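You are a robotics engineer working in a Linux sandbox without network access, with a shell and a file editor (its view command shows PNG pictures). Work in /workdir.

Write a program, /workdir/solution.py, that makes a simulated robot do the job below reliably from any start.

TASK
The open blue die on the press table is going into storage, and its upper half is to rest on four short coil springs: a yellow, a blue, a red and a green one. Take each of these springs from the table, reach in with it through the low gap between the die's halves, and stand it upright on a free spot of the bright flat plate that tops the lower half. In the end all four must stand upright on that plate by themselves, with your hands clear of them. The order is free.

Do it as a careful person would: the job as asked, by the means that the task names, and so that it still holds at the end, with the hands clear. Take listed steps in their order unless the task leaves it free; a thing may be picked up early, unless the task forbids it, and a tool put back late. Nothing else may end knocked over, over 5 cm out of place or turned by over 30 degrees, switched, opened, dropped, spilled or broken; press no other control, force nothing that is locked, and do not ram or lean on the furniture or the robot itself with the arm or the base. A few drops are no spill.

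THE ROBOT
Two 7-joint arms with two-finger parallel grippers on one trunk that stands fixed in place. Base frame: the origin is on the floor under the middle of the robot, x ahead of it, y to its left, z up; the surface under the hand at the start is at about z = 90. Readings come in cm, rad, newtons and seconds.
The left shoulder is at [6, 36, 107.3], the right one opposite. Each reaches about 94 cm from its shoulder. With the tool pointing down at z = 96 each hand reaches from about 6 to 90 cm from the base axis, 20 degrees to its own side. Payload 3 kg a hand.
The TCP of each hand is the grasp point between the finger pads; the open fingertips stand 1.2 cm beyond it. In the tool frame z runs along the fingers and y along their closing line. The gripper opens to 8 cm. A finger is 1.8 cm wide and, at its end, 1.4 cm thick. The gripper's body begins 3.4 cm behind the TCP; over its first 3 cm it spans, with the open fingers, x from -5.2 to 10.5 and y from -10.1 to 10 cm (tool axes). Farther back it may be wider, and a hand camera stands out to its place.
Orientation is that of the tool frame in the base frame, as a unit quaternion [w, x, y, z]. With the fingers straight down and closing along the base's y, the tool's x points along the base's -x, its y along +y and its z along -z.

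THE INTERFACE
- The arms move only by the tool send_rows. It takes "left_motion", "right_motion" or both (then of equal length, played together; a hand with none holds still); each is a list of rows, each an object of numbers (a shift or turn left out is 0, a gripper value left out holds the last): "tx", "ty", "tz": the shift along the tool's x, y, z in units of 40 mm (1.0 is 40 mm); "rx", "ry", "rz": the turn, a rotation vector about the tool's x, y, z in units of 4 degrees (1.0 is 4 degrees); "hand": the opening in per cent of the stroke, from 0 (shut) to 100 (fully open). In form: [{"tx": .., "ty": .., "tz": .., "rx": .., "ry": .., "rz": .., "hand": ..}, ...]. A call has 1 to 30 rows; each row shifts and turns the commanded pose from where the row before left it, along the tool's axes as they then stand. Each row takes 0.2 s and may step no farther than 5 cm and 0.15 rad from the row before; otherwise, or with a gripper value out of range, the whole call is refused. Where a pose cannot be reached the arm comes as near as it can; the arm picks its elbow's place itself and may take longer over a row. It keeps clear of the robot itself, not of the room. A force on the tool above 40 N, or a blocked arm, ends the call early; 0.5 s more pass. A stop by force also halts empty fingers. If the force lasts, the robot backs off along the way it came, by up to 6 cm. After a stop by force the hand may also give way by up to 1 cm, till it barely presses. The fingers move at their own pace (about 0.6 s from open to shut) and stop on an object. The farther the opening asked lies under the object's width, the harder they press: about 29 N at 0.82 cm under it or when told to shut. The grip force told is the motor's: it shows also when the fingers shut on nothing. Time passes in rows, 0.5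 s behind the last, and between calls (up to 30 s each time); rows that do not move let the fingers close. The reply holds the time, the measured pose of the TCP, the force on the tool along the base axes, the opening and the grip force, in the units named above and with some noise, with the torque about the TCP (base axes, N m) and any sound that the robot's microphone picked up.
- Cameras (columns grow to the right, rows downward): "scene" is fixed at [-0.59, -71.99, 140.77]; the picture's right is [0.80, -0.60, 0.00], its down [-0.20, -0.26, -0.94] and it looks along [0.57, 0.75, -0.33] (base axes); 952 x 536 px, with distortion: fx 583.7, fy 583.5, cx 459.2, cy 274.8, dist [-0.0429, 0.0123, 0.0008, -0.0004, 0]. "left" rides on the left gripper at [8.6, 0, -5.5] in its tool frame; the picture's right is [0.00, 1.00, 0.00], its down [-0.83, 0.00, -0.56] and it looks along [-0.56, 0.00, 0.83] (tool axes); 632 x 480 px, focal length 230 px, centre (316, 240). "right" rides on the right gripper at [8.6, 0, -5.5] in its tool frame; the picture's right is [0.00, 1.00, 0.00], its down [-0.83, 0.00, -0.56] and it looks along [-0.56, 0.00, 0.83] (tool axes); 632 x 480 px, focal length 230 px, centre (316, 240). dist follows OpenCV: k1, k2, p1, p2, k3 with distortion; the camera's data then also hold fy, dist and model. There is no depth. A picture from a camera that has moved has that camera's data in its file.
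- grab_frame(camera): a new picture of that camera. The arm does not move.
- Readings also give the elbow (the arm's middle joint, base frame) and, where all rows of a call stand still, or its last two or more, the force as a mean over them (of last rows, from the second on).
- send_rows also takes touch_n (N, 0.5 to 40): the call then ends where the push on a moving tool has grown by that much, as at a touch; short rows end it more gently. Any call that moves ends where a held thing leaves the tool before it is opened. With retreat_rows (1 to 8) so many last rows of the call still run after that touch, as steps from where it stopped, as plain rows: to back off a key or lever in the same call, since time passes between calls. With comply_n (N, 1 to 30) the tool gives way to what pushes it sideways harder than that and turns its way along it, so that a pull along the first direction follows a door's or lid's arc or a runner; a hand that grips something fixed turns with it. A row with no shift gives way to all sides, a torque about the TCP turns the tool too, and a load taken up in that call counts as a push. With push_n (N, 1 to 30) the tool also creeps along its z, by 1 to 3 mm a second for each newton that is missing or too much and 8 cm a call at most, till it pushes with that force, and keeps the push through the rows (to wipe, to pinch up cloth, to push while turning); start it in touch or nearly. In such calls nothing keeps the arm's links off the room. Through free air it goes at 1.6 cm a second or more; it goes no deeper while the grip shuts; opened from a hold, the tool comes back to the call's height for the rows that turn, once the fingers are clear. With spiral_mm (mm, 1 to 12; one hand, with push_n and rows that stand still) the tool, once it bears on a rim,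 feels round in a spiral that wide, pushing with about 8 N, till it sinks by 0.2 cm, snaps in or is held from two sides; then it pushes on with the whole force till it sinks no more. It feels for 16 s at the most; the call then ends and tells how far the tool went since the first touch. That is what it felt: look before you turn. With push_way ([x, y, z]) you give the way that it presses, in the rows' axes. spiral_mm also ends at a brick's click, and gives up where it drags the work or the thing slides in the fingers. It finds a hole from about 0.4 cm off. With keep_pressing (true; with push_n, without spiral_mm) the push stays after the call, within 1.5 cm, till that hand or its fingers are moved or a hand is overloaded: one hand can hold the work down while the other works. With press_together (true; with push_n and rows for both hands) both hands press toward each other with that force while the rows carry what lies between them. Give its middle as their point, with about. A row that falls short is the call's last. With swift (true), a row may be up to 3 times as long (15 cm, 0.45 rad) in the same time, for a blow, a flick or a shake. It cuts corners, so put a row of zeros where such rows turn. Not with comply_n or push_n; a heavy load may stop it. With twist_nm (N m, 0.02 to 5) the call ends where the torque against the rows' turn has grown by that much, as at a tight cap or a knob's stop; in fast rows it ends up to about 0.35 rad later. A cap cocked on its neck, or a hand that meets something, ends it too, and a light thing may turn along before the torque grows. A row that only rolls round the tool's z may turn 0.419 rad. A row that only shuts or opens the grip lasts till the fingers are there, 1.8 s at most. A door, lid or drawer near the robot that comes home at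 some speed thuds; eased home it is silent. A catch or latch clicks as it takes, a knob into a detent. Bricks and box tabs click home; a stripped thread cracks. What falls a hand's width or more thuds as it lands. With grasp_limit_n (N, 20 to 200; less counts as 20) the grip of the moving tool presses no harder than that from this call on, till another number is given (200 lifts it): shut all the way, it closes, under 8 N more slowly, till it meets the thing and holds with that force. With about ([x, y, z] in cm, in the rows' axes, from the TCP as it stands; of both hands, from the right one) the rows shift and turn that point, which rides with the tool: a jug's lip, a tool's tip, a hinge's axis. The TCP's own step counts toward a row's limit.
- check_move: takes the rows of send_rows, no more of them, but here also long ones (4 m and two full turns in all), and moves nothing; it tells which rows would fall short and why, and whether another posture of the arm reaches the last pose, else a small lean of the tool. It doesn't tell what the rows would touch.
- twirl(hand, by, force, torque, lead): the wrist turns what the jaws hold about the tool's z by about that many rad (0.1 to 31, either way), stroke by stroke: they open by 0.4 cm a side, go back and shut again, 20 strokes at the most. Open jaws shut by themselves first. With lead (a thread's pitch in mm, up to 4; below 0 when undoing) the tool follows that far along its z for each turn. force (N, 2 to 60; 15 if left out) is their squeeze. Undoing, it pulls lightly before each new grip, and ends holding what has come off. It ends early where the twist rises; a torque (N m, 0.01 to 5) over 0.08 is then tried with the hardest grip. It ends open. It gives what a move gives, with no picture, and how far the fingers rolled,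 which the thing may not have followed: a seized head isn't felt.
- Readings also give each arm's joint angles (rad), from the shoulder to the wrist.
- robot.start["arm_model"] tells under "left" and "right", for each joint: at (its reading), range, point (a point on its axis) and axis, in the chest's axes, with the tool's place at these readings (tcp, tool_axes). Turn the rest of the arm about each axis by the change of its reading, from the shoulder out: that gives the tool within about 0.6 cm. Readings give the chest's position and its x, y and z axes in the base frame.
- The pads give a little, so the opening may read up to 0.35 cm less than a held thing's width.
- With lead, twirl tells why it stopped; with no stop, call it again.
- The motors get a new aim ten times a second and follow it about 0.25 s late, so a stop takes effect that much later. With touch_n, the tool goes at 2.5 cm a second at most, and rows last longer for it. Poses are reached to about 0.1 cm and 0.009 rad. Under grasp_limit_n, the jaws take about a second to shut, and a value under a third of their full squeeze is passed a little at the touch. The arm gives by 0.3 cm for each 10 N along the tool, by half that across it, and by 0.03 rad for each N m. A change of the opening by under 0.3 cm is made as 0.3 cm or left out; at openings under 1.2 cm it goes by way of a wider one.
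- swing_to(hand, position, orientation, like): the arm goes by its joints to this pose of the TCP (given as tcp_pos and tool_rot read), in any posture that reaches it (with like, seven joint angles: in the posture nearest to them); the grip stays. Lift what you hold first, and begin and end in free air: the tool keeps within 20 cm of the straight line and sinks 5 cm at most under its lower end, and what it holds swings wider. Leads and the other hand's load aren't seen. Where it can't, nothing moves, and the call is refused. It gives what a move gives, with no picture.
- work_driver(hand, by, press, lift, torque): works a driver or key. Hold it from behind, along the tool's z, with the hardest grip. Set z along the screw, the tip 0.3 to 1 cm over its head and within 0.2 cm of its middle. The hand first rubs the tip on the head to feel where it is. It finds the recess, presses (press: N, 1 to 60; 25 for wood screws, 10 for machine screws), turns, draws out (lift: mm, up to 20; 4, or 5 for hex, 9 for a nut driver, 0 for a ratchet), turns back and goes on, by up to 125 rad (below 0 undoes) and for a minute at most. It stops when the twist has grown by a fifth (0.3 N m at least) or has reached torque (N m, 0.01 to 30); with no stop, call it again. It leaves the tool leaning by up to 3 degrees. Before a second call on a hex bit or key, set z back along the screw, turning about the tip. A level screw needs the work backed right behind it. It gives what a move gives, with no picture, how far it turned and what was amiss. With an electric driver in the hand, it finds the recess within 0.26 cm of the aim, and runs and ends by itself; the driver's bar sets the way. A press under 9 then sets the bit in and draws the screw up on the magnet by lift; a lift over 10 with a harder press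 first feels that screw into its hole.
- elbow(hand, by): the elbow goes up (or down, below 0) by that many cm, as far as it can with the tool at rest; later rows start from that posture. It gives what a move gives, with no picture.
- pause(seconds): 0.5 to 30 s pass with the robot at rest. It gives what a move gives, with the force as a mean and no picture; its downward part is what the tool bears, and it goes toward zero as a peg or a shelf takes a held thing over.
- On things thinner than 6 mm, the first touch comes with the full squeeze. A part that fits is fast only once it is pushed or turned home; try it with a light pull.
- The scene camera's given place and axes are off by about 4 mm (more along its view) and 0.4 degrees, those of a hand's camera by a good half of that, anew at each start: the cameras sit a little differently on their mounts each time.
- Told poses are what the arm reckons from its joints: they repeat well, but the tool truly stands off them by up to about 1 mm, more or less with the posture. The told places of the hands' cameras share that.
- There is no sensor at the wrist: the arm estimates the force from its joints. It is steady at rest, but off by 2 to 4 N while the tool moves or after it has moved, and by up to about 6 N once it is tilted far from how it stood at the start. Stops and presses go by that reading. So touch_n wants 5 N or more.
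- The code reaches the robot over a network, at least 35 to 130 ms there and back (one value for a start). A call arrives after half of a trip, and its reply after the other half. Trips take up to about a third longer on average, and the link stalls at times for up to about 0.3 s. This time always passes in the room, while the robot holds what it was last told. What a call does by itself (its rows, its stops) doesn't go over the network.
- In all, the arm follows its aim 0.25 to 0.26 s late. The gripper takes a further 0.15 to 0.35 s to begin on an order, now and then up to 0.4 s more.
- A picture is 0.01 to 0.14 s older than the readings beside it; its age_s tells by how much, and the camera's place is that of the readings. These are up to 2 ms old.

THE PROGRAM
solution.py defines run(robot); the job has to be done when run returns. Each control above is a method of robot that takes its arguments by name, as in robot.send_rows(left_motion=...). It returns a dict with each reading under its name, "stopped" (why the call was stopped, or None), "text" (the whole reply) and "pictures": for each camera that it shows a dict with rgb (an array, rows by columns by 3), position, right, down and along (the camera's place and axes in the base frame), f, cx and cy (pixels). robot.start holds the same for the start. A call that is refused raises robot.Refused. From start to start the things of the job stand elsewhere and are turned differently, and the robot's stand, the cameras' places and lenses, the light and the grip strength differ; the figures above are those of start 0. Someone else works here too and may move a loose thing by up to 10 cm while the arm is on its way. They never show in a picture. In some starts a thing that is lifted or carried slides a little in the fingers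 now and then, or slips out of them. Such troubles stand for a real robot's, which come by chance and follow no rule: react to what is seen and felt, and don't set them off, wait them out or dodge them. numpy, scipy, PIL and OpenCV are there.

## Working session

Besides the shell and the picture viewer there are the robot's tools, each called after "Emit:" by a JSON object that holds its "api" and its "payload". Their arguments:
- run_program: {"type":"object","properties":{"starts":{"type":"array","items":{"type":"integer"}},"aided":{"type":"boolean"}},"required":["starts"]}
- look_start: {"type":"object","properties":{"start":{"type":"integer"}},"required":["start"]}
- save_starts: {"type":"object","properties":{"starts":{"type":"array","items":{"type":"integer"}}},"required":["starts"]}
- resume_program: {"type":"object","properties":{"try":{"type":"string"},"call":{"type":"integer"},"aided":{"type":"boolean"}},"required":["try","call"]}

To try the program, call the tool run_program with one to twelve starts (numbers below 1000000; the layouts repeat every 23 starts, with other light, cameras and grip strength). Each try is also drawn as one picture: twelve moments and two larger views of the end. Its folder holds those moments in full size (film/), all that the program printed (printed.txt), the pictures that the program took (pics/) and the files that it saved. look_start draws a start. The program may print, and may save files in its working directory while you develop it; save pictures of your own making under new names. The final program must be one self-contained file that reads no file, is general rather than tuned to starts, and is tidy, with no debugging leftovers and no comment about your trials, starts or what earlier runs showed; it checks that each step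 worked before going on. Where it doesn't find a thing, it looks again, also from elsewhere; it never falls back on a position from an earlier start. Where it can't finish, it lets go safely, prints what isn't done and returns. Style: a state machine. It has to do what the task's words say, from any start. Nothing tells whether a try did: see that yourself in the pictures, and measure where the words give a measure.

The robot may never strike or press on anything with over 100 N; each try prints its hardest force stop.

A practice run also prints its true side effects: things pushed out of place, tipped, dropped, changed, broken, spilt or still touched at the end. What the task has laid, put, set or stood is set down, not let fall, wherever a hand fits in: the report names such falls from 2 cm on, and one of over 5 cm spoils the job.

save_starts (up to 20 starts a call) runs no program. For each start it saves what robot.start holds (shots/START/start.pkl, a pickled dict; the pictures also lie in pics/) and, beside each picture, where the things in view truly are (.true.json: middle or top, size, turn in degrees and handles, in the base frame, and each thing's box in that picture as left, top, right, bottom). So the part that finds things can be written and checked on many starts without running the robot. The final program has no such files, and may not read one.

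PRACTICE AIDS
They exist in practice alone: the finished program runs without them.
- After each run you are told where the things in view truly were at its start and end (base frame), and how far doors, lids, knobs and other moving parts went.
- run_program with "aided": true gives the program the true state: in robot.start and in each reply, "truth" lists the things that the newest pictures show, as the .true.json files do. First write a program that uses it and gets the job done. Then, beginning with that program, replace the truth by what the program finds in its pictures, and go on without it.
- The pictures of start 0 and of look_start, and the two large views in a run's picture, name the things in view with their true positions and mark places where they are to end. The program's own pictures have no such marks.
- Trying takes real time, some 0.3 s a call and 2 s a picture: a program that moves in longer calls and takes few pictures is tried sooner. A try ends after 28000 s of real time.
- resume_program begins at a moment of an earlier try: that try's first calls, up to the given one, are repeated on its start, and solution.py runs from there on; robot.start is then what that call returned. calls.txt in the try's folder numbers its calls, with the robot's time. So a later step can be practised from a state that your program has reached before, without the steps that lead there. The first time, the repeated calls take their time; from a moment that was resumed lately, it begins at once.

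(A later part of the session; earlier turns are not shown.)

```bash
cd /workdir/dev; cat build.sh; wc -l p1_model.py p2_plan.py p3_vision.py p4_job.py shim.py; cat p1_model.py
```

```text
#!/bin/bash
cd /workdir; cat dev/p1_model.py dev/p2_plan.py dev/p3_vision.py dev/p4_job.py "$@" > solution.py; python3 -c "import solution"; rm -rf __pycache__
  309 p1_model.py
  152 p2_plan.py
  184 p3_vision.py
  376 p4_job.py
   94 shim.py
 1115 total
"""Stand four coil springs on the bright plate of an open die.

Lengths are in cm and in the base frame unless said otherwise. The hand works with
its camera on top and its fingers 30 degrees below level, so that it fits between
the die's halves.
"""
from collections import namedtuple
from itertools import product

import cv2
import numpy as np
from scipy.ndimage import gaussian_filter1d
from scipy.optimize import least_squares
from scipy.spatial.distance import cdist
from scipy.spatial.transform import Rotation

Pose = namedtuple("Pose", "pos rot")
Spring = namedtuple("Spring", "centre axis")
UP = np.array([0.0, 0.0, 1.0])

# ---------------------------------------------------------------- the work

COLOURS = ("yellow", "blue", "red", "green")
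RADIUS, LENGTH, LYING_HEIGHT = 1.95, 6.4, 1.85
TABLE_Z, PLATE_Z = 90.0, 111.0
LEVELS = (TABLE_Z, 92.0, PLATE_Z)
PAD = np.array([13.2, 14.0])
SPOT_ROWS = ([(-4.4, 0.0)], [(-7.9, -7.0), (-7.9, 7.0)], [(-10.4, 0.0)])

# The press as boxes (x from, to, y from, to, z from, to) around the die's middle.
PRESS = np.array([
    (-53, 60, -150, 150, 0, TABLE_Z),        # table
    (-25.5, 25.5, -38, 31, 90, 92),          # base plate
    (-25, -18.5, 27, 48, 90, 98),            # clamp
    (-11, -4.5, -52, -33, 90, 98),           # clamp
    (-23.3, 23.3, -27, 27, 92, 105.5),       # lower shoe
    (-23.3, 23.3, -24, 24, 100, PLATE_Z),    # plate, heel blocks and bushings
    (-14.8, -12.8, 14, 16, 111, 112.4),      # nest pin
    (-14.8, -12.8, -16, -14, 111, 112.4),    # nest pin
    (-12.3, 12.3, -15.5, 15.5, 128.9, 136),  # punch
    (-22, -17, 18, 23, 124, 136),            # guide pin
    (-22, -17, -23, -18, 124, 136),          # guide pin
    (-23, 23, -27, 27, 134.8, 150),          # upper shoe
    (-24, 24, 28, 60, 133, 150),             # ram clamp
    (-24, 24, -60, -28, 133, 150),           # ram clamp
    (-28, 60, -90, 90, 144.5, 250),          # ram
])

# ---------------------------------------------------------------- the hand

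PITCH = np.radians(30)
GRIP_HEIGHT = 3.2   # of the TCP over the spring's foot
GRIP_SHORT = 0.35   # the TCP stays short of the spring's axis, so that the palm is clear


def heading(yaw):
    return np.stack([np.cos(yaw), np.sin(yaw), np.zeros_like(yaw)], -1)


def yaw_of(direction):
    return np.arctan2(direction[1], direction[0])


def hand_axes(yaw, pitch):
    """Tool axes with the fingers pitched down from a heading and the camera above or ahead of them."""
    x = UP * np.cos(pitch) + heading(yaw) * np.sin(pitch)
    z = heading(yaw) * np.cos(pitch) - UP * np.sin(pitch)
    return np.column_stack([x, np.cross(z, x), z])


def box_points(*spans, step=1.7):
    axes = [np.linspace(a, b, int(np.ceil((b - a) / step)) + 1) for a, b in spans]
    points = np.array(list(product(*axes)))
    return points[np.isclose(points[:, :, None], spans).any(2).sum(1) >= 2]


def finger_points(opening):
    half = opening / 2
    return np.vstack([box_points((-0.9, 0.9), (half, half + 1.4), (-1, 1.2)),
                      box_points((-1, 1), (half + 0.5, half + 2.7), (-3.4, -1.5))])


def hand_points(opening):
    """Points on the edges of the gripper and its camera, in the tool frame."""
    finger = finger_points(opening)
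    camera = [(x, y, z) for y in (-2.2, 0, 2.2)
              for x, z in ((10.9, -7.1), (9.6, -5.2), (7.6, -6.5), (8.9, -8.5), (5, -6))]
    return np.vstack([finger, finger * (1, -1, 1), camera,
                      box_points((-2.2, 1.6), (-10.1, 10.1), (-6, -3.4)),
                      box_points((-3.1, 3.1), (-10.1, 10.1), (-10.5, -7)),
                      box_points((-5.2, -3), (-2.2, 2.2), (-8.3, -4.7))])


def ring_points(spring, radius, height, count):
    """Points on a circle round a spring's axis, counterclockwise as seen from its top."""
    u = np.cross(spring.axis, UP if abs(spring.axis[2]) < 0.7 else heading(0))
    u /= np.linalg.norm(u)
    turn = np.linspace(0, 2 * np.pi, count, endpoint=False)[:, None]
    return spring.centre + height * spring.axis + radius * (np.cos(turn) * u + np.sin(turn) * np.cross(spring.axis, u))


def rim_points(spring, count=48):
    return np.vstack([ring_points(spring, RADIUS, end * LENGTH / 2, count) for end in (1, -1)])


LEVEL = hand_axes(0.0, PITCH)
SEATED = Spring(LEVEL.T @ (GRIP_SHORT, 0, LENGTH / 2 - GRIP_HEIGHT), LEVEL.T @ UP)

# ---------------------------------------------------------------- the arms
# The model is that of the right arm; the left one is its mirror image.

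SHOULDER = np.array([6.0, -36.0, 107.3])
UPPER_ARM, FOREARM, CRANK, WRIST, REACH = 31.6, 38.4, 8.25, 8.8, 20.7
QUARTER = np.pi / 2
LINKS = ((0, 0, 0), (0, 0, -QUARTER), (0, UPPER_ARM, QUARTER), (CRANK, 0, QUARTER),
         (-CRANK, FOREARM, -QUARTER), (0, 0, QUARTER), (WRIST, 0, QUARTER), (0, REACH, 0))
JOINT_SIGN = np.array([1, 1, 1, -1, 1, -1, 1])
JOINT_ZERO = np.array([0, 0, 0, 0, 0, np.pi, np.pi / 4])
TOOL_ROLL = 0.75 * np.pi
JOINT_LOW = np.array([-2.86, -1.72, -2.86, 0.45, -2.86, -0.57, -3.64])
JOINT_HIGH = np.array([2.86, 1.72, 2.86, 2.9, 2.86, 2.8, 2.07])
# From beside the table, fingers down, to the front of the die, camera on top.
STATIONS = np.array([(0.15, -0.88, -0.45, 1.95, -0.38, 1.99, -0.31),
                     (-0.29, -0.33, 1.57, 1.63, -1.1, 2.03, -0.75),
                     (-0.65, 0.84, 2.25, 2.33, -1.62, 1.78, -1.3)])
PARK_POSTURE, FRONT_POSTURE = STATIONS[0], STATIONS[-1]

# Balls that cover the links: link, x, y, z in the link's frame, radius.
BALLS = np.array([
    (0, 0, 0, -22, 9), (0, 0, 0, -12, 7), (1, 0, 0, 6, 6.5), (1, 0, 0, -6, 6.5),
    (1, 0, -12, 0, 6), (1, 0, -19, 0, 6), (2, 0, 0, -7, 6), (2, 8.25, 5.5, 0, 5.8),
    (3, 0, 0, 5.5, 5.8), (3, 0, 0, 0, 5.8), (3, -8.25, 7, 0, 6), (3, -8.25, 13, 0, 6),
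    (4, 0, 0, -21, 5.8), (4, 0, 4.5, -17, 4.5), (4, 0, 8, -12, 3.5), (4, 0, 9, -7, 3.5),
    (4, 0, 8.2, 0, 5), (4, 0, 4, 0, 5), (5, 0, 0, 0.5, 5.2), (5, 4.4, 0, 0.5, 5.2),
    (5, 8.8, 3.5, 0, 4.9), (5, 8.8, -1.2, 0, 4.9), (6, 0, 0, 7, 4.6), (6, 4, 4, 8.3, 3),
    (6, 6, 6, 8.3, 2.6)])
BALL_LINK, BALL_RADIUS = BALLS[:, 0].astype(int), BALLS[:, 4]


def link_frames(joints):
    """Frames of the seven links and the tool for each row of joint readings."""
    angles = np.column_stack([joints * JOINT_SIGN + JOINT_ZERO, np.full(len(joints), TOOL_ROLL)])
    frame = np.eye(4)
    frame[:3, 3] = SHOULDER
    frames = []
    for (a, d, twist), angle in zip(LINKS, angles.T):
        c, s, ct, st = np.cos(angle), np.sin(angle), np.cos(twist), np.sin(twist)
        step = np.zeros((len(joints), 4, 4))
        step[:, :3, 0] = np.column_stack([c, s * ct, s * st])
        step[:, :3, 1] = np.column_stack([-s, c * ct, c * st])
        step[:, :, 2:] = [(0, a), (-st, -d * st), (ct, d * ct), (0, 1)]
        frame = frame @ step
        frames.append(frame)
    return np.stack(frames, 1)


def dot(a, b):
    return (a * b).sum(-1, keepdims=True)


def limit_margin(joints):
    return np.minimum(joints - JOINT_LOW, JOINT_HIGH - joints).min(-1)


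def interpolate(start, end, step, turn=0.1):
    """Poses on the straight way from one pose to another, without the first."""
    spin = Rotation.from_matrix(start.rot.T @ end.rot).as_rotvec()
    shift = end.pos - start.pos
    count = int(max(np.linalg.norm(shift) / step, np.linalg.norm(spin) / turn)) + 1
    return [Pose(start.pos + shift * k, start.rot @ Rotation.from_rotvec(spin * k).as_matrix())
            for k in np.arange(1, count + 1) / count]


def trace(poses, step):
    """Poses all along a way of straight pieces."""
    return [poses[0]] + [p for a, b in zip(poses, poses[1:]) for p in interpolate(a, b, step)]


class Arm:
    """Kinematics of one arm."""

    def __init__(self, side):
        self.side = side
        self.flip = np.array([1, 1 if side == "right" else -1, 1])

    def mirrored(self, pose):
        return Pose(pose.pos * self.flip, pose.rot * np.outer(self.flip, self.flip))

    def tool_poses(self, joints):
        return [self.mirrored(Pose(f[:3, 3], f[:3, :3])) for f in link_frames(joints)[:, -1]]

    def balls(self, joints):
        frames = link_frames(joints)[:, BALL_LINK, :3]
        return (np.einsum("nkij,kj->nki", frames[..., :3], BALLS[:, 1:4]) + frames[..., 3]) * self.flip

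    def postures(self, pose, count=600):
        """Joint readings that reach a pose, found by scanning the last joint."""
        pos, rot = self.mirrored(pose)
        q7 = np.linspace(-2.86, 2.86, count)[:, None]
        x6 = np.cos(q7 + TOOL_ROLL) * rot[:, 0] - np.sin(q7 + TOOL_ROLL) * rot[:, 1]
        y6 = -rot[:, 2]
        line = pos + REACH * y6 - WRIST * x6 - SHOULDER
        span = np.sqrt(dot(line, line))
        line = line / span
        upper, lower = np.hypot(UPPER_ARM, CRANK), np.hypot(FOREARM, CRANK)
        found = []
        with np.errstate(invalid="ignore"):
            q4 = (np.arccos((upper**2 + lower**2 - span**2) / (2 * upper * lower))
                  + np.arctan2(UPPER_ARM, CRANK) + np.arctan2(FOREARM, CRANK) - 2 * np.pi)
            cone = np.arccos((lower**2 + span**2 - upper**2) / (2 * lower * span)) + np.arctan2(CRANK, FOREARM)
            u, v = dot(line, x6), dot(line, y6)
            for branch in (1, -1):
                q6 = (np.arctan2(u, v) + branch * np.arccos(np.cos(cone) / np.hypot(u, v))) % (2 * np.pi)
                z5, x5 = np.sin(q6) * x6 + np.cos(q6) * y6, np.cos(q6) * x6 - np.sin(q6) * y6
                x4 = (dot(line, z5) * z5 - line) / np.sin(cone)
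                q5 = np.arctan2(-dot(x5, np.cross(x4, z5)), dot(x5, x4))
                x3, z3 = np.cos(q4) * x4 - np.sin(q4) * z5, np.sin(q4) * x4 + np.cos(q4) * z5
                for lean in (1, -1):
                    q1 = np.arctan2(lean * z3[:, 1:2], lean * z3[:, :1])
                    q2 = lean * np.arccos(z3[:, 2:])
                    z2 = np.hstack([-np.sin(q1), np.cos(q1), 0 * q1])
                    q3 = np.arctan2(dot(x3, z2), dot(x3, np.cross(z2, z3)))
                    found.append(np.hstack([q1, q2, q3, q4, q5, q6, q7]))
            joints = (np.vstack(found) - JOINT_ZERO) * JOINT_SIGN
            joints = joints[limit_margin(joints) > 0]
        return joints[np.unique(np.round(joints[:, :3] / 0.2), axis=0, return_index=True)[1]]

    def follow(self, joints, poses):
        """The postures that rows through the poses lead to, from each given posture."""
        track = []
        for pos, rot in map(self.mirrored, poses):
            for _ in range(2):
                frames = link_frames(joints)
                tool = frames[:, -1]
                axes = frames[:, :7, :3, 2] * JOINT_SIGN[:, None]
                levers = tool[:, None, :3, 3] - frames[:, :7, :3, 3]
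                jacobian = np.concatenate([np.cross(axes, levers), axes], 2)
                spin = Rotation.from_matrix(rot @ tool[:, :3, :3].transpose(0, 2, 1)).as_rotvec()
                error = np.hstack([pos - tool[:, :3, 3], spin])[..., None]
                joints = joints + (jacobian @ np.linalg.solve(
                    jacobian.transpose(0, 2, 1) @ jacobian + 1e-6 * np.eye(6), error))[..., 0]
            track.append(joints)
        return np.stack(track, 1)


# ---------------------------------------------------------------- clearances

class Die(namedtuple("Die", "x y yaw")):
    """Where the die stands; its own frame keeps the base's heights."""

    @property
    def rot(self):
        return np.column_stack([heading(self.yaw), heading(self.yaw + QUARTER), UP])

    def to_base(self, points):
        return np.asarray(points) @ self.rot.T + (self.x, self.y, 0)

    def to_own(self, points):
        return (np.asarray(points) - (self.x, self.y, 0)) @ self.rot

    def has_surface(self, point, level, slack):
        """Whether a spring at this point could rest on the press at that height."""
        own = self.to_own(point)
        beyond = np.maximum(PRESS[:, 0::2] - own, own - PRESS[:, 1::2])
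        return ((beyond[PRESS[:, 5] == level, :2] < slack).all(1).any()
                and not (beyond < (-slack, -slack, 0)).all(1).any())


def outside(excess):
    return np.linalg.norm(np.maximum(excess, 0), axis=0) + np.minimum(excess.max(0), 0)


def spring_gap(points, spring):
    offset = points - spring.centre
    along = offset @ spring.axis
    across = np.linalg.norm(offset - np.outer(along, spring.axis), axis=1)
    return outside(np.array([across - RADIUS, np.abs(along) - LENGTH / 2]))


class Room:
    """What one arm has to keep clear of: the press, some springs and the other arm."""

    def __init__(self, arm, die, springs, other_balls):
        self.arm, self.die, self.springs, self.other_balls = arm, die, list(springs), other_balls

    def gap(self, points):
        flat = points.reshape(-1, 3)
        gaps = (cdist(flat, self.other_balls) - BALL_RADIUS).min(1) - 1
        own = np.ascontiguousarray(self.die.to_own(flat).T)
        for box in PRESS:
            gaps = np.minimum(gaps, outside(np.maximum(box[0::2, None] - own, own - box[1::2, None])))
        for spring in self.springs:
            gaps = np.minimum(gaps, spring_gap(flat, spring) - 0.3)
        return gaps.reshape(points.shape[:-1])

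    def hand_gap(self, poses, points):
        return self.gap(np.array([points @ rot.T + pos for pos, rot in poses])).min()

    def arm_gap(self, joints):
        """Least clearance of the links for each posture, the arm's own shoulder included."""
        balls = self.arm.balls(joints)
        moving, inner, outer = BALL_LINK > 1, BALL_LINK < 2, BALL_LINK > 3
        gaps = (self.gap(balls[:, moving]) - BALL_RADIUS[moving]).min(1)
        to_self = np.linalg.norm(balls[:, outer, None] - balls[:, None, inner], axis=-1)
        return np.minimum(gaps, (to_self - BALL_RADIUS[outer, None] - BALL_RADIUS[inner]).min((1, 2)))

    def swing_gap(self, start, end, points):
        joints = np.linspace(start, end, int(np.abs(end - start).max() / 0.06) + 2)[1:]
        return min(self.arm_gap(joints).min(), self.hand_gap(self.arm.tool_poses(joints), points))
```

```bash
cd /workdir/dev; cat p2_plan.py
```

```text
# ---------------------------------------------------------------- planning

# The hand's pitch, the spring's place in the tool frame, and its width between the fingers.
Grip = namedtuple("Grip", "pitch seat width")
Plan = namedtuple("Plan", "quality way posture grip")
NO_PLAN = Plan(-np.inf, None, None, None)
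STANDING_GRIP = Grip(PITCH, SEATED, 3.75)
ROOMY = 0.75
PLAY = 2.25      # the open fingers are so much wider than what they take
CARRY_GAP = 0.85  # between a spring and the surface that it is about to be set on
GATE_Z = 118.5   # of the TCP in front of the die


def is_upright(spring):
    return abs(spring.axis[2]) > 0.9


def can_stand(grip):
    """Whether a spring in this grip can be carried into the die."""
    return abs(grip.seat.axis @ SEATED.axis) > 0.99


def opening_for(grip):
    return min(grip.width + PLAY, 8)


def outline(grip, holding):
    """Points of the hand that is set for a grip, with or without its spring."""
    points = hand_points(opening_for(grip))
    return np.vstack([points, rim_points(grip.seat, 12)]) if holding else points


def carried(pose, seat):
    return Spring(pose.pos + pose.rot @ seat.centre, pose.rot @ seat.axis)


def lifted(pose, height):
    return Pose(pose.pos + height * UP, pose.rot)


def best(plans):
    """The first plan that has room enough, else the one with most."""
    chosen = NO_PLAN
    for plan in plans:
        if plan.quality > chosen.quality:
            chosen = plan
        if chosen.quality > ROOMY:
            break
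    return chosen


def fan(widest, step):
    """Angles up to so many degrees either way, the smallest first."""
    return np.radians(sorted(range(-widest, widest + 1, step), key=abs))


def swing_room(room, start, end, points):
    """Clearance of a swing by the joints; none where the robot would take another way."""
    line = link_frames(np.linspace(start, end, 12))[:, -1, :3, 3]
    sag = min(line[0, 2], line[-1, 2]) - line[:, 2].min()
    bow = np.linalg.norm(line - np.linspace(line[0], line[-1], 12), axis=1).max()
    return min(room.swing_gap(start, end, points), 2 * (4.8 - sag), 19 - bow)


def plan_route(room, start, end, points):
    """Postures to swing through: the shortest route with room to spare, else the one with most."""
    via, front = STATIONS[1:]
    rated = []
    for route in ([], [front], [via], [via, front], [front, via]):
        legs = zip([start] + route, route + [end])
        rated.append((min(swing_room(room, a, b, points) for a, b in legs), route + [end]))
        if rated[-1][0] > 2.5:
            break
    return max(rated, key=lambda entry: entry[0])


def rate_tracks(room, tracks):
    """Near 1 where an arm's links and joints have room to spare all along a track; 0 where they have none."""
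    links = room.arm_gap(tracks.reshape(-1, 7)).reshape(len(tracks), -1).min(1)
    return np.minimum(np.minimum(links / 4, limit_margin(tracks).min(1) / 0.3), 1)


def way_to(die, goal):
    """A far and a near pose that lead to a goal: from above on the table, from the front on the plate."""
    x, y, z = die.to_own(goal.pos)
    if z < PLATE_Z:
        return [lifted(goal, 14.5), lifted(goal, 7.5), goal]
    ahead = die.rot.T @ np.cross(UP, goal.rot[:, 1])
    stops = ((-30, GATE_Z), (min(x - 6, -15), PLATE_Z + CARRY_GAP + GRIP_HEIGHT))
    slope = ahead[1] / max(ahead[0], 0.5)
    return [Pose(die.to_base((at, y + (at - x) * slope, height)), goal.rot) for at, height in stops] + [goal]


def plan_reach(room, centre, yaw, grip, holding):
    """Rates the way that brings a grip's seat to a point, and picks the posture to begin it in."""
    rot = hand_axes(yaw, grip.pitch)
    way = way_to(room.die, Pose(centre - rot @ grip.seat.centre, rot))
    poses, points = trace(way[::-1], 3), outline(grip, holding)
    hand = room.hand_gap(poses, points) / 0.6
    joints = room.arm.postures(way[-1]) if hand > 0 else []
    if len(joints) == 0:
        return NO_PLAN
    tracks = room.arm.follow(joints, poses)
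    quality = np.minimum(rate_tracks(room, tracks), hand) - 0.08 * np.linalg.norm(tracks[:, -1] - FRONT_POSTURE, axis=1)
    return max((Plan(min(quality[i], plan_route(room, FRONT_POSTURE, tracks[i, -1], points)[0] / 2.5),
                     way, tracks[i, -1], grip) for i in np.argsort(-quality)[:3] if quality[i] > 0),
               key=lambda plan: plan.quality, default=NO_PLAN)


def plan_pick(room, spring):
    """Takes a spring so that it can be stood: with the camera at the end that is to be up."""
    if is_upright(spring):
        grip = STANDING_GRIP._replace(seat=Spring(SEATED.centre, SEATED.axis * np.sign(spring.axis[2])))
        return best(plan_reach(room, spring.centre, yaw, grip, False) for yaw in fan(70, 10))
    return plan_reach(room, spring.centre, yaw_of(spring.axis), STANDING_GRIP._replace(pitch=PITCH + QUARTER), False)


def plan_fetch(room, spring):
    """Takes a lying spring in any way at all, across or by its ends, to lay it down elsewhere."""
    def plans():
        for quarters, pitch in product((0, 2, 1, 3), np.radians((90, 60, 40))):
            yaw = yaw_of(spring.axis) + quarters * QUARTER
            seat = Spring(np.array([0, 0, 0.6]), hand_axes(yaw, pitch).T @ spring.axis)
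            yield plan_reach(room, spring.centre, yaw, Grip(pitch, seat, LENGTH if quarters % 2 else 3.75), False)

    return best(plans())


def plan_place(room):
    """Stands a spring on the hindmost free spot of the plate that the hand can reach."""
    for row in SPOT_ROWS:
        spots = [room.die.to_base((x, y, PLATE_Z + LENGTH / 2 + CARRY_GAP)) for x, y in row]
        spots = [spot for spot in spots if all(np.linalg.norm(other.centre - spot) > 5 for other in room.springs)]
        if spots:
            return best(plan_reach(room, spot, room.die.yaw + yaw, STANDING_GRIP, True)
                        for yaw in fan(25, 5) for spot in spots)
    return NO_PLAN


def plan_put_down(room, grip):
    """Puts a spring on the table where it can be taken anew, its top toward the camera."""
    def plans():
        for y, yaw in product((0, -9, 7, 24, -30), fan(180, 30)):
            axis = hand_axes(yaw, grip.pitch) @ grip.seat.axis
            spring = Spring(room.die.to_base((-40, y, TABLE_Z + (LENGTH / 2 if abs(axis[2]) > 0.9 else LYING_HEIGHT))), axis)
            plan = plan_reach(room, spring.centre + CARRY_GAP * UP, yaw, grip, True)
            if plan.quality > 0:
                yield plan._replace(quality=1.4 * min(plan.quality, plan_pick(room, spring).quality))

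    return best(plans())
```

```bash
cd /workdir/dev; cat p3_vision.py
```

```text
# ---------------------------------------------------------------- seeing

# Each paint as its hue (degrees) and least strength in the plane of log(G/R), log(B/G).
PAINTS = {"die": (7, 0.08), "blue": (57, 0.1), "red": (188, 0.135), "yellow": (257, 0.135), "green": (316, 0.1)}
VIVID = 1.6
# The lower half as a camera in front of it sees it, hindmost first: box, painted or bare.
DIE_LOOKS = (((-22.6, 20, -17.3, -13.8, 92, 101.5), 1), ((-22.6, 20, -0.1, 3.4, 92, 101.5), 1),
             ((-22.6, 20, 17.1, 20.6, 92, 101.5), 1), ((-23, 23, -26.3, 26.3, 101.5, 105.5), 1),
             ((-17.2, 17.2, -18.2, 18.2, 105.5, PLATE_Z), 0),
             ((-21.8, -17.2, 18.3, 22.9, 105.5, PLATE_Z), 0), ((-21.8, -17.2, -22.9, -18.3, 105.5, PLATE_Z), 0),
             ((-22.4, -17.6, -13.8, 13.8, 105.5, 110.5), 1))
FINGER_ROW, PALM_ROW = 305, 405   # of a hand's picture, where the gripper begins to show
SIDES = heading(np.linspace(0, 2 * np.pi, 24, endpoint=False))[:, :2]


def sample(image, pixels):
    return cv2.remap(image, pixels[None].astype(np.float32), None, cv2.INTER_LINEAR)[0]


class View:
    """A picture from a hand's camera, with the hand's state at that time."""

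    def __init__(self, picture, pose, width):
        self.pose, self.width = pose, width
        self.origin = np.array(picture["position"])
        self.axes = np.column_stack([picture["right"], picture["down"], picture["along"]])
        self.focal, self.centre = picture["f"], np.array([picture["cx"], picture["cy"]])
        rgb = cv2.GaussianBlur(picture["rgb"].astype(np.float32), (0, 0), 0.8) + 1
        self.rgb = rgb / np.median(rgb[::4, ::4] / rgb[::4, ::4, 1:2], axis=(0, 1))
        steps = np.diff(np.log(self.rgb + 60), axis=2)
        self.tint = steps[..., 0] + 1j * steps[..., 1]

    def project(self, points):
        local = (points - self.origin) @ self.axes
        return self.centre + self.focal * local[:, :2] / np.maximum(local[:, 2:], 0.5)

    def ray(self, pixel):
        return self.axes @ np.r_[(pixel - self.centre) / self.focal, 1]

    def fill(self, mask, points, value):
        corners = cv2.convexHull(np.round(16 * self.project(points)).astype(np.int32))
        cv2.fillConvexPoly(mask, corners, value, shift=4)

    def paint(self, name):
        """How strongly each pixel shows a paint, in units of the least strength that counts."""
        hue, least = PAINTS[name]
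        turned = self.tint * np.exp(-1j * np.radians(hue))
        return np.where(np.abs(turned.imag) < 0.45 * turned.real, turned.real / least, 0).astype(np.float32)

    def screened(self):
        """Pixels where a thing may go on unseen: at the picture's edge or behind the gripper."""
        mask = np.ones(self.tint.shape, np.uint8)
        mask[1:PALM_ROW, 1:-1] = 0
        for side in (1, -1):
            self.fill(mask, finger_points(self.width) * (1, side, 1) @ self.pose.rot.T + self.pose.pos, 1)
        return cv2.dilate(mask, np.ones((9, 9), np.uint8)) > 0


def find_die(views):
    """Fits the lower half's painted parts to the pictures; None if they do not show it."""
    votes = [np.where(view.paint("die")[:FINGER_ROW] > 1, 1.0, -1.0) for view in views]

    def agreement(place):
        total = count = 0
        for view, vote in zip(views, votes):
            mask = np.zeros(vote.shape, np.uint8)
            for box, painted in DIE_LOOKS:
                view.fill(mask, Die(*place).to_base(list(product(box[:2], box[2:4], box[4:]))), painted)
            total, count = total + vote[mask > 0].sum(), count + mask.sum()
        return total, count

    place = np.array(max(product(range(60, 110, 3), range(-24, 31, 3), [0.0]), key=agreement))
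    moves = np.array(list(product((0, -1, 1), repeat=3))) * (1, 1, 0.04)
    for step in (2, 2, 1, 1, 1, 0.5, 0.5, 0.25, 0.25, 0.12, 0.12):
        place = max(place + step * moves, key=agreement)
    total, count = agreement(place)
    return Die(*place) if total > max(0.5 * count, 3000) else None


class Patch:
    """A patch of paint, described by how far it extends toward each of SIDES."""

    def __init__(self, view, pixels, screened):
        self.view, self.middle, self.area = view, pixels.mean(0), len(pixels)
        extents = pixels @ SIDES.T
        self.extent = extents.max(0) + 0.5
        columns, rows = pixels[extents.argmax(0)].T
        self.free = ~screened[rows, columns]

    def misfit(self, spring):
        """By how many cm the spring's outline misses the patch's; behind a screen it may be larger."""
        outline = self.view.project(rim_points(spring))
        excess = (outline @ SIDES.T).max(0) - self.extent
        depth = (spring.centre - self.view.origin) @ self.view.axes[:, 2]
        return np.where(self.free, excess, np.minimum(excess, 0)) * max(depth, 5) / self.view.focal

    def fit(self, model, guess):
        """The spring, of those that `model` makes of some numbers, that fits best; and how well."""
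        result = least_squares(lambda numbers: self.misfit(model(numbers)), guess,
                               loss="soft_l1", f_scale=0.1, ftol=1e-3, max_nfev=20)
        return np.sqrt(2 * result.cost / max(self.free.sum(), 1)), model(result.x)


def patches(view, colour, screened):
    """The largest patches of a spring's paint, without the fainter glow around them."""
    strength = cv2.medianBlur(view.paint(colour), 3)
    count, labels = cv2.connectedComponents(cv2.dilate((strength > 1).astype(np.uint8), np.ones((5, 5))))
    vivid = np.bincount(labels[strength > VIVID], minlength=count)
    for label in np.argsort(-vivid)[:10]:
        if vivid[label] > 20:
            inside = (labels == label) & (strength > 1)
            inside &= strength > 0.47 * np.percentile(strength[inside], 80)
            yield Patch(view, np.argwhere(inside)[:, ::-1], screened)


def resting_fits(patch, die):
    """Springs that would explain a patch, standing or lying on one of the press's surfaces."""
    view = patch.view
    ray = view.ray(patch.middle)
    for level, (height, turns) in product(LEVELS, ((LENGTH / 2, [None]), (LYING_HEIGHT, (0, 1, 2)))):
        depth = (level + height - view.origin[2]) / ray[2]
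        guess = view.origin + depth * ray
        if depth < 3 or not 4 < patch.area * (depth / view.focal) ** 2 < 90 or not die.has_surface(guess, level, 3):
            continue
        for turn in turns:
            error, spring = patch.fit(
                lambda n: Spring(np.r_[n[:2], level + height], UP if turn is None else heading(n[2])),
                guess[:2] if turn is None else np.r_[guess[:2], turn])
            if die.has_surface(spring.centre, level, 1):
                yield error, spring


def open_patches(view, colour, share):
    """Patches with at least that share of their outline free of the gripper and the other springs."""
    others = np.any([view.paint(other) > VIVID for other in COLOURS if other != colour], axis=0)
    others = cv2.dilate(cv2.medianBlur(others.astype(np.uint8), 3), np.ones((9, 9), np.uint8)) > 0
    return [patch for patch in patches(view, colour, view.screened() | others) if patch.free.mean() > share]


def find_spring(view, colour, die, upright=True):
    """The spring of that colour where the picture shows enough of it, else None.

    From halfway above, a standing and a lying spring have much the same outline; `upright` decides then.
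    """
    fits = [fit for patch in open_patches(view, colour, 0.55) for fit in resting_fits(patch, die)]
    error, spring = min(fits, key=lambda fit: fit[0] + 0.12 * (is_upright(fit[1]) != upright), default=(np.inf, None))
    return spring if error < 0.33 else None


def stands_there(view, colour, spring):
    """Whether the paint shows all round the spring's top and, unless another hides it, at its foot."""
    def painted(name, points):
        return sample(cv2.dilate(cv2.medianBlur(view.paint(name), 3), np.ones((5, 5))), view.project(points))

    toward = (view.origin - spring.centre) * (1, 1, 0)
    foot = spring.centre + toward * RADIUS / np.linalg.norm(toward) - np.outer((2, 2.4, 2.8), UP)
    return (np.mean(painted(colour, ring_points(spring, 1.6, 2.8, 24)) > 0.5) > 0.55
            and any(np.median(painted(name, foot)) > 1.3 for name in COLOURS))


def held_spring(view, colour):
    """The spring between the fingers; None if the picture does not show it there."""
    pos, rot = view.pose
    seat, axis = pos + rot @ SEATED.centre, rot @ SEATED.axis
    for patch in patches(view, colour, np.zeros(view.tint.shape, bool)):
        error, spring = patch.fit(lambda centre: Spring(centre, axis), seat)
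        if error < 0.2 and np.linalg.norm(spring.centre - seat) < 2.5:
            return spring
    return None


def top_evidence(view, spring):
    """Above 0 if the near end of a held spring is its top, below 0 if it is its foot.

    The wire's tip is glossier than the turn under it at the top, and duller at the foot.
    """
    rgb = sum(sample(view.rgb, view.project(ring_points(spring, radius, LENGTH / 2, 180)))
              for radius in (1.4, 1.5, 1.6, 1.7))
    pale = np.log(rgb.min(1) / rgb.max(1))
    sharp, broad = (gaussian_filter1d(pale, width, order=1, mode="wrap") for width in (1, 3))
    steps = broad - sharp
    return (steps.max() + steps.min()) / np.median(np.abs(steps))
```

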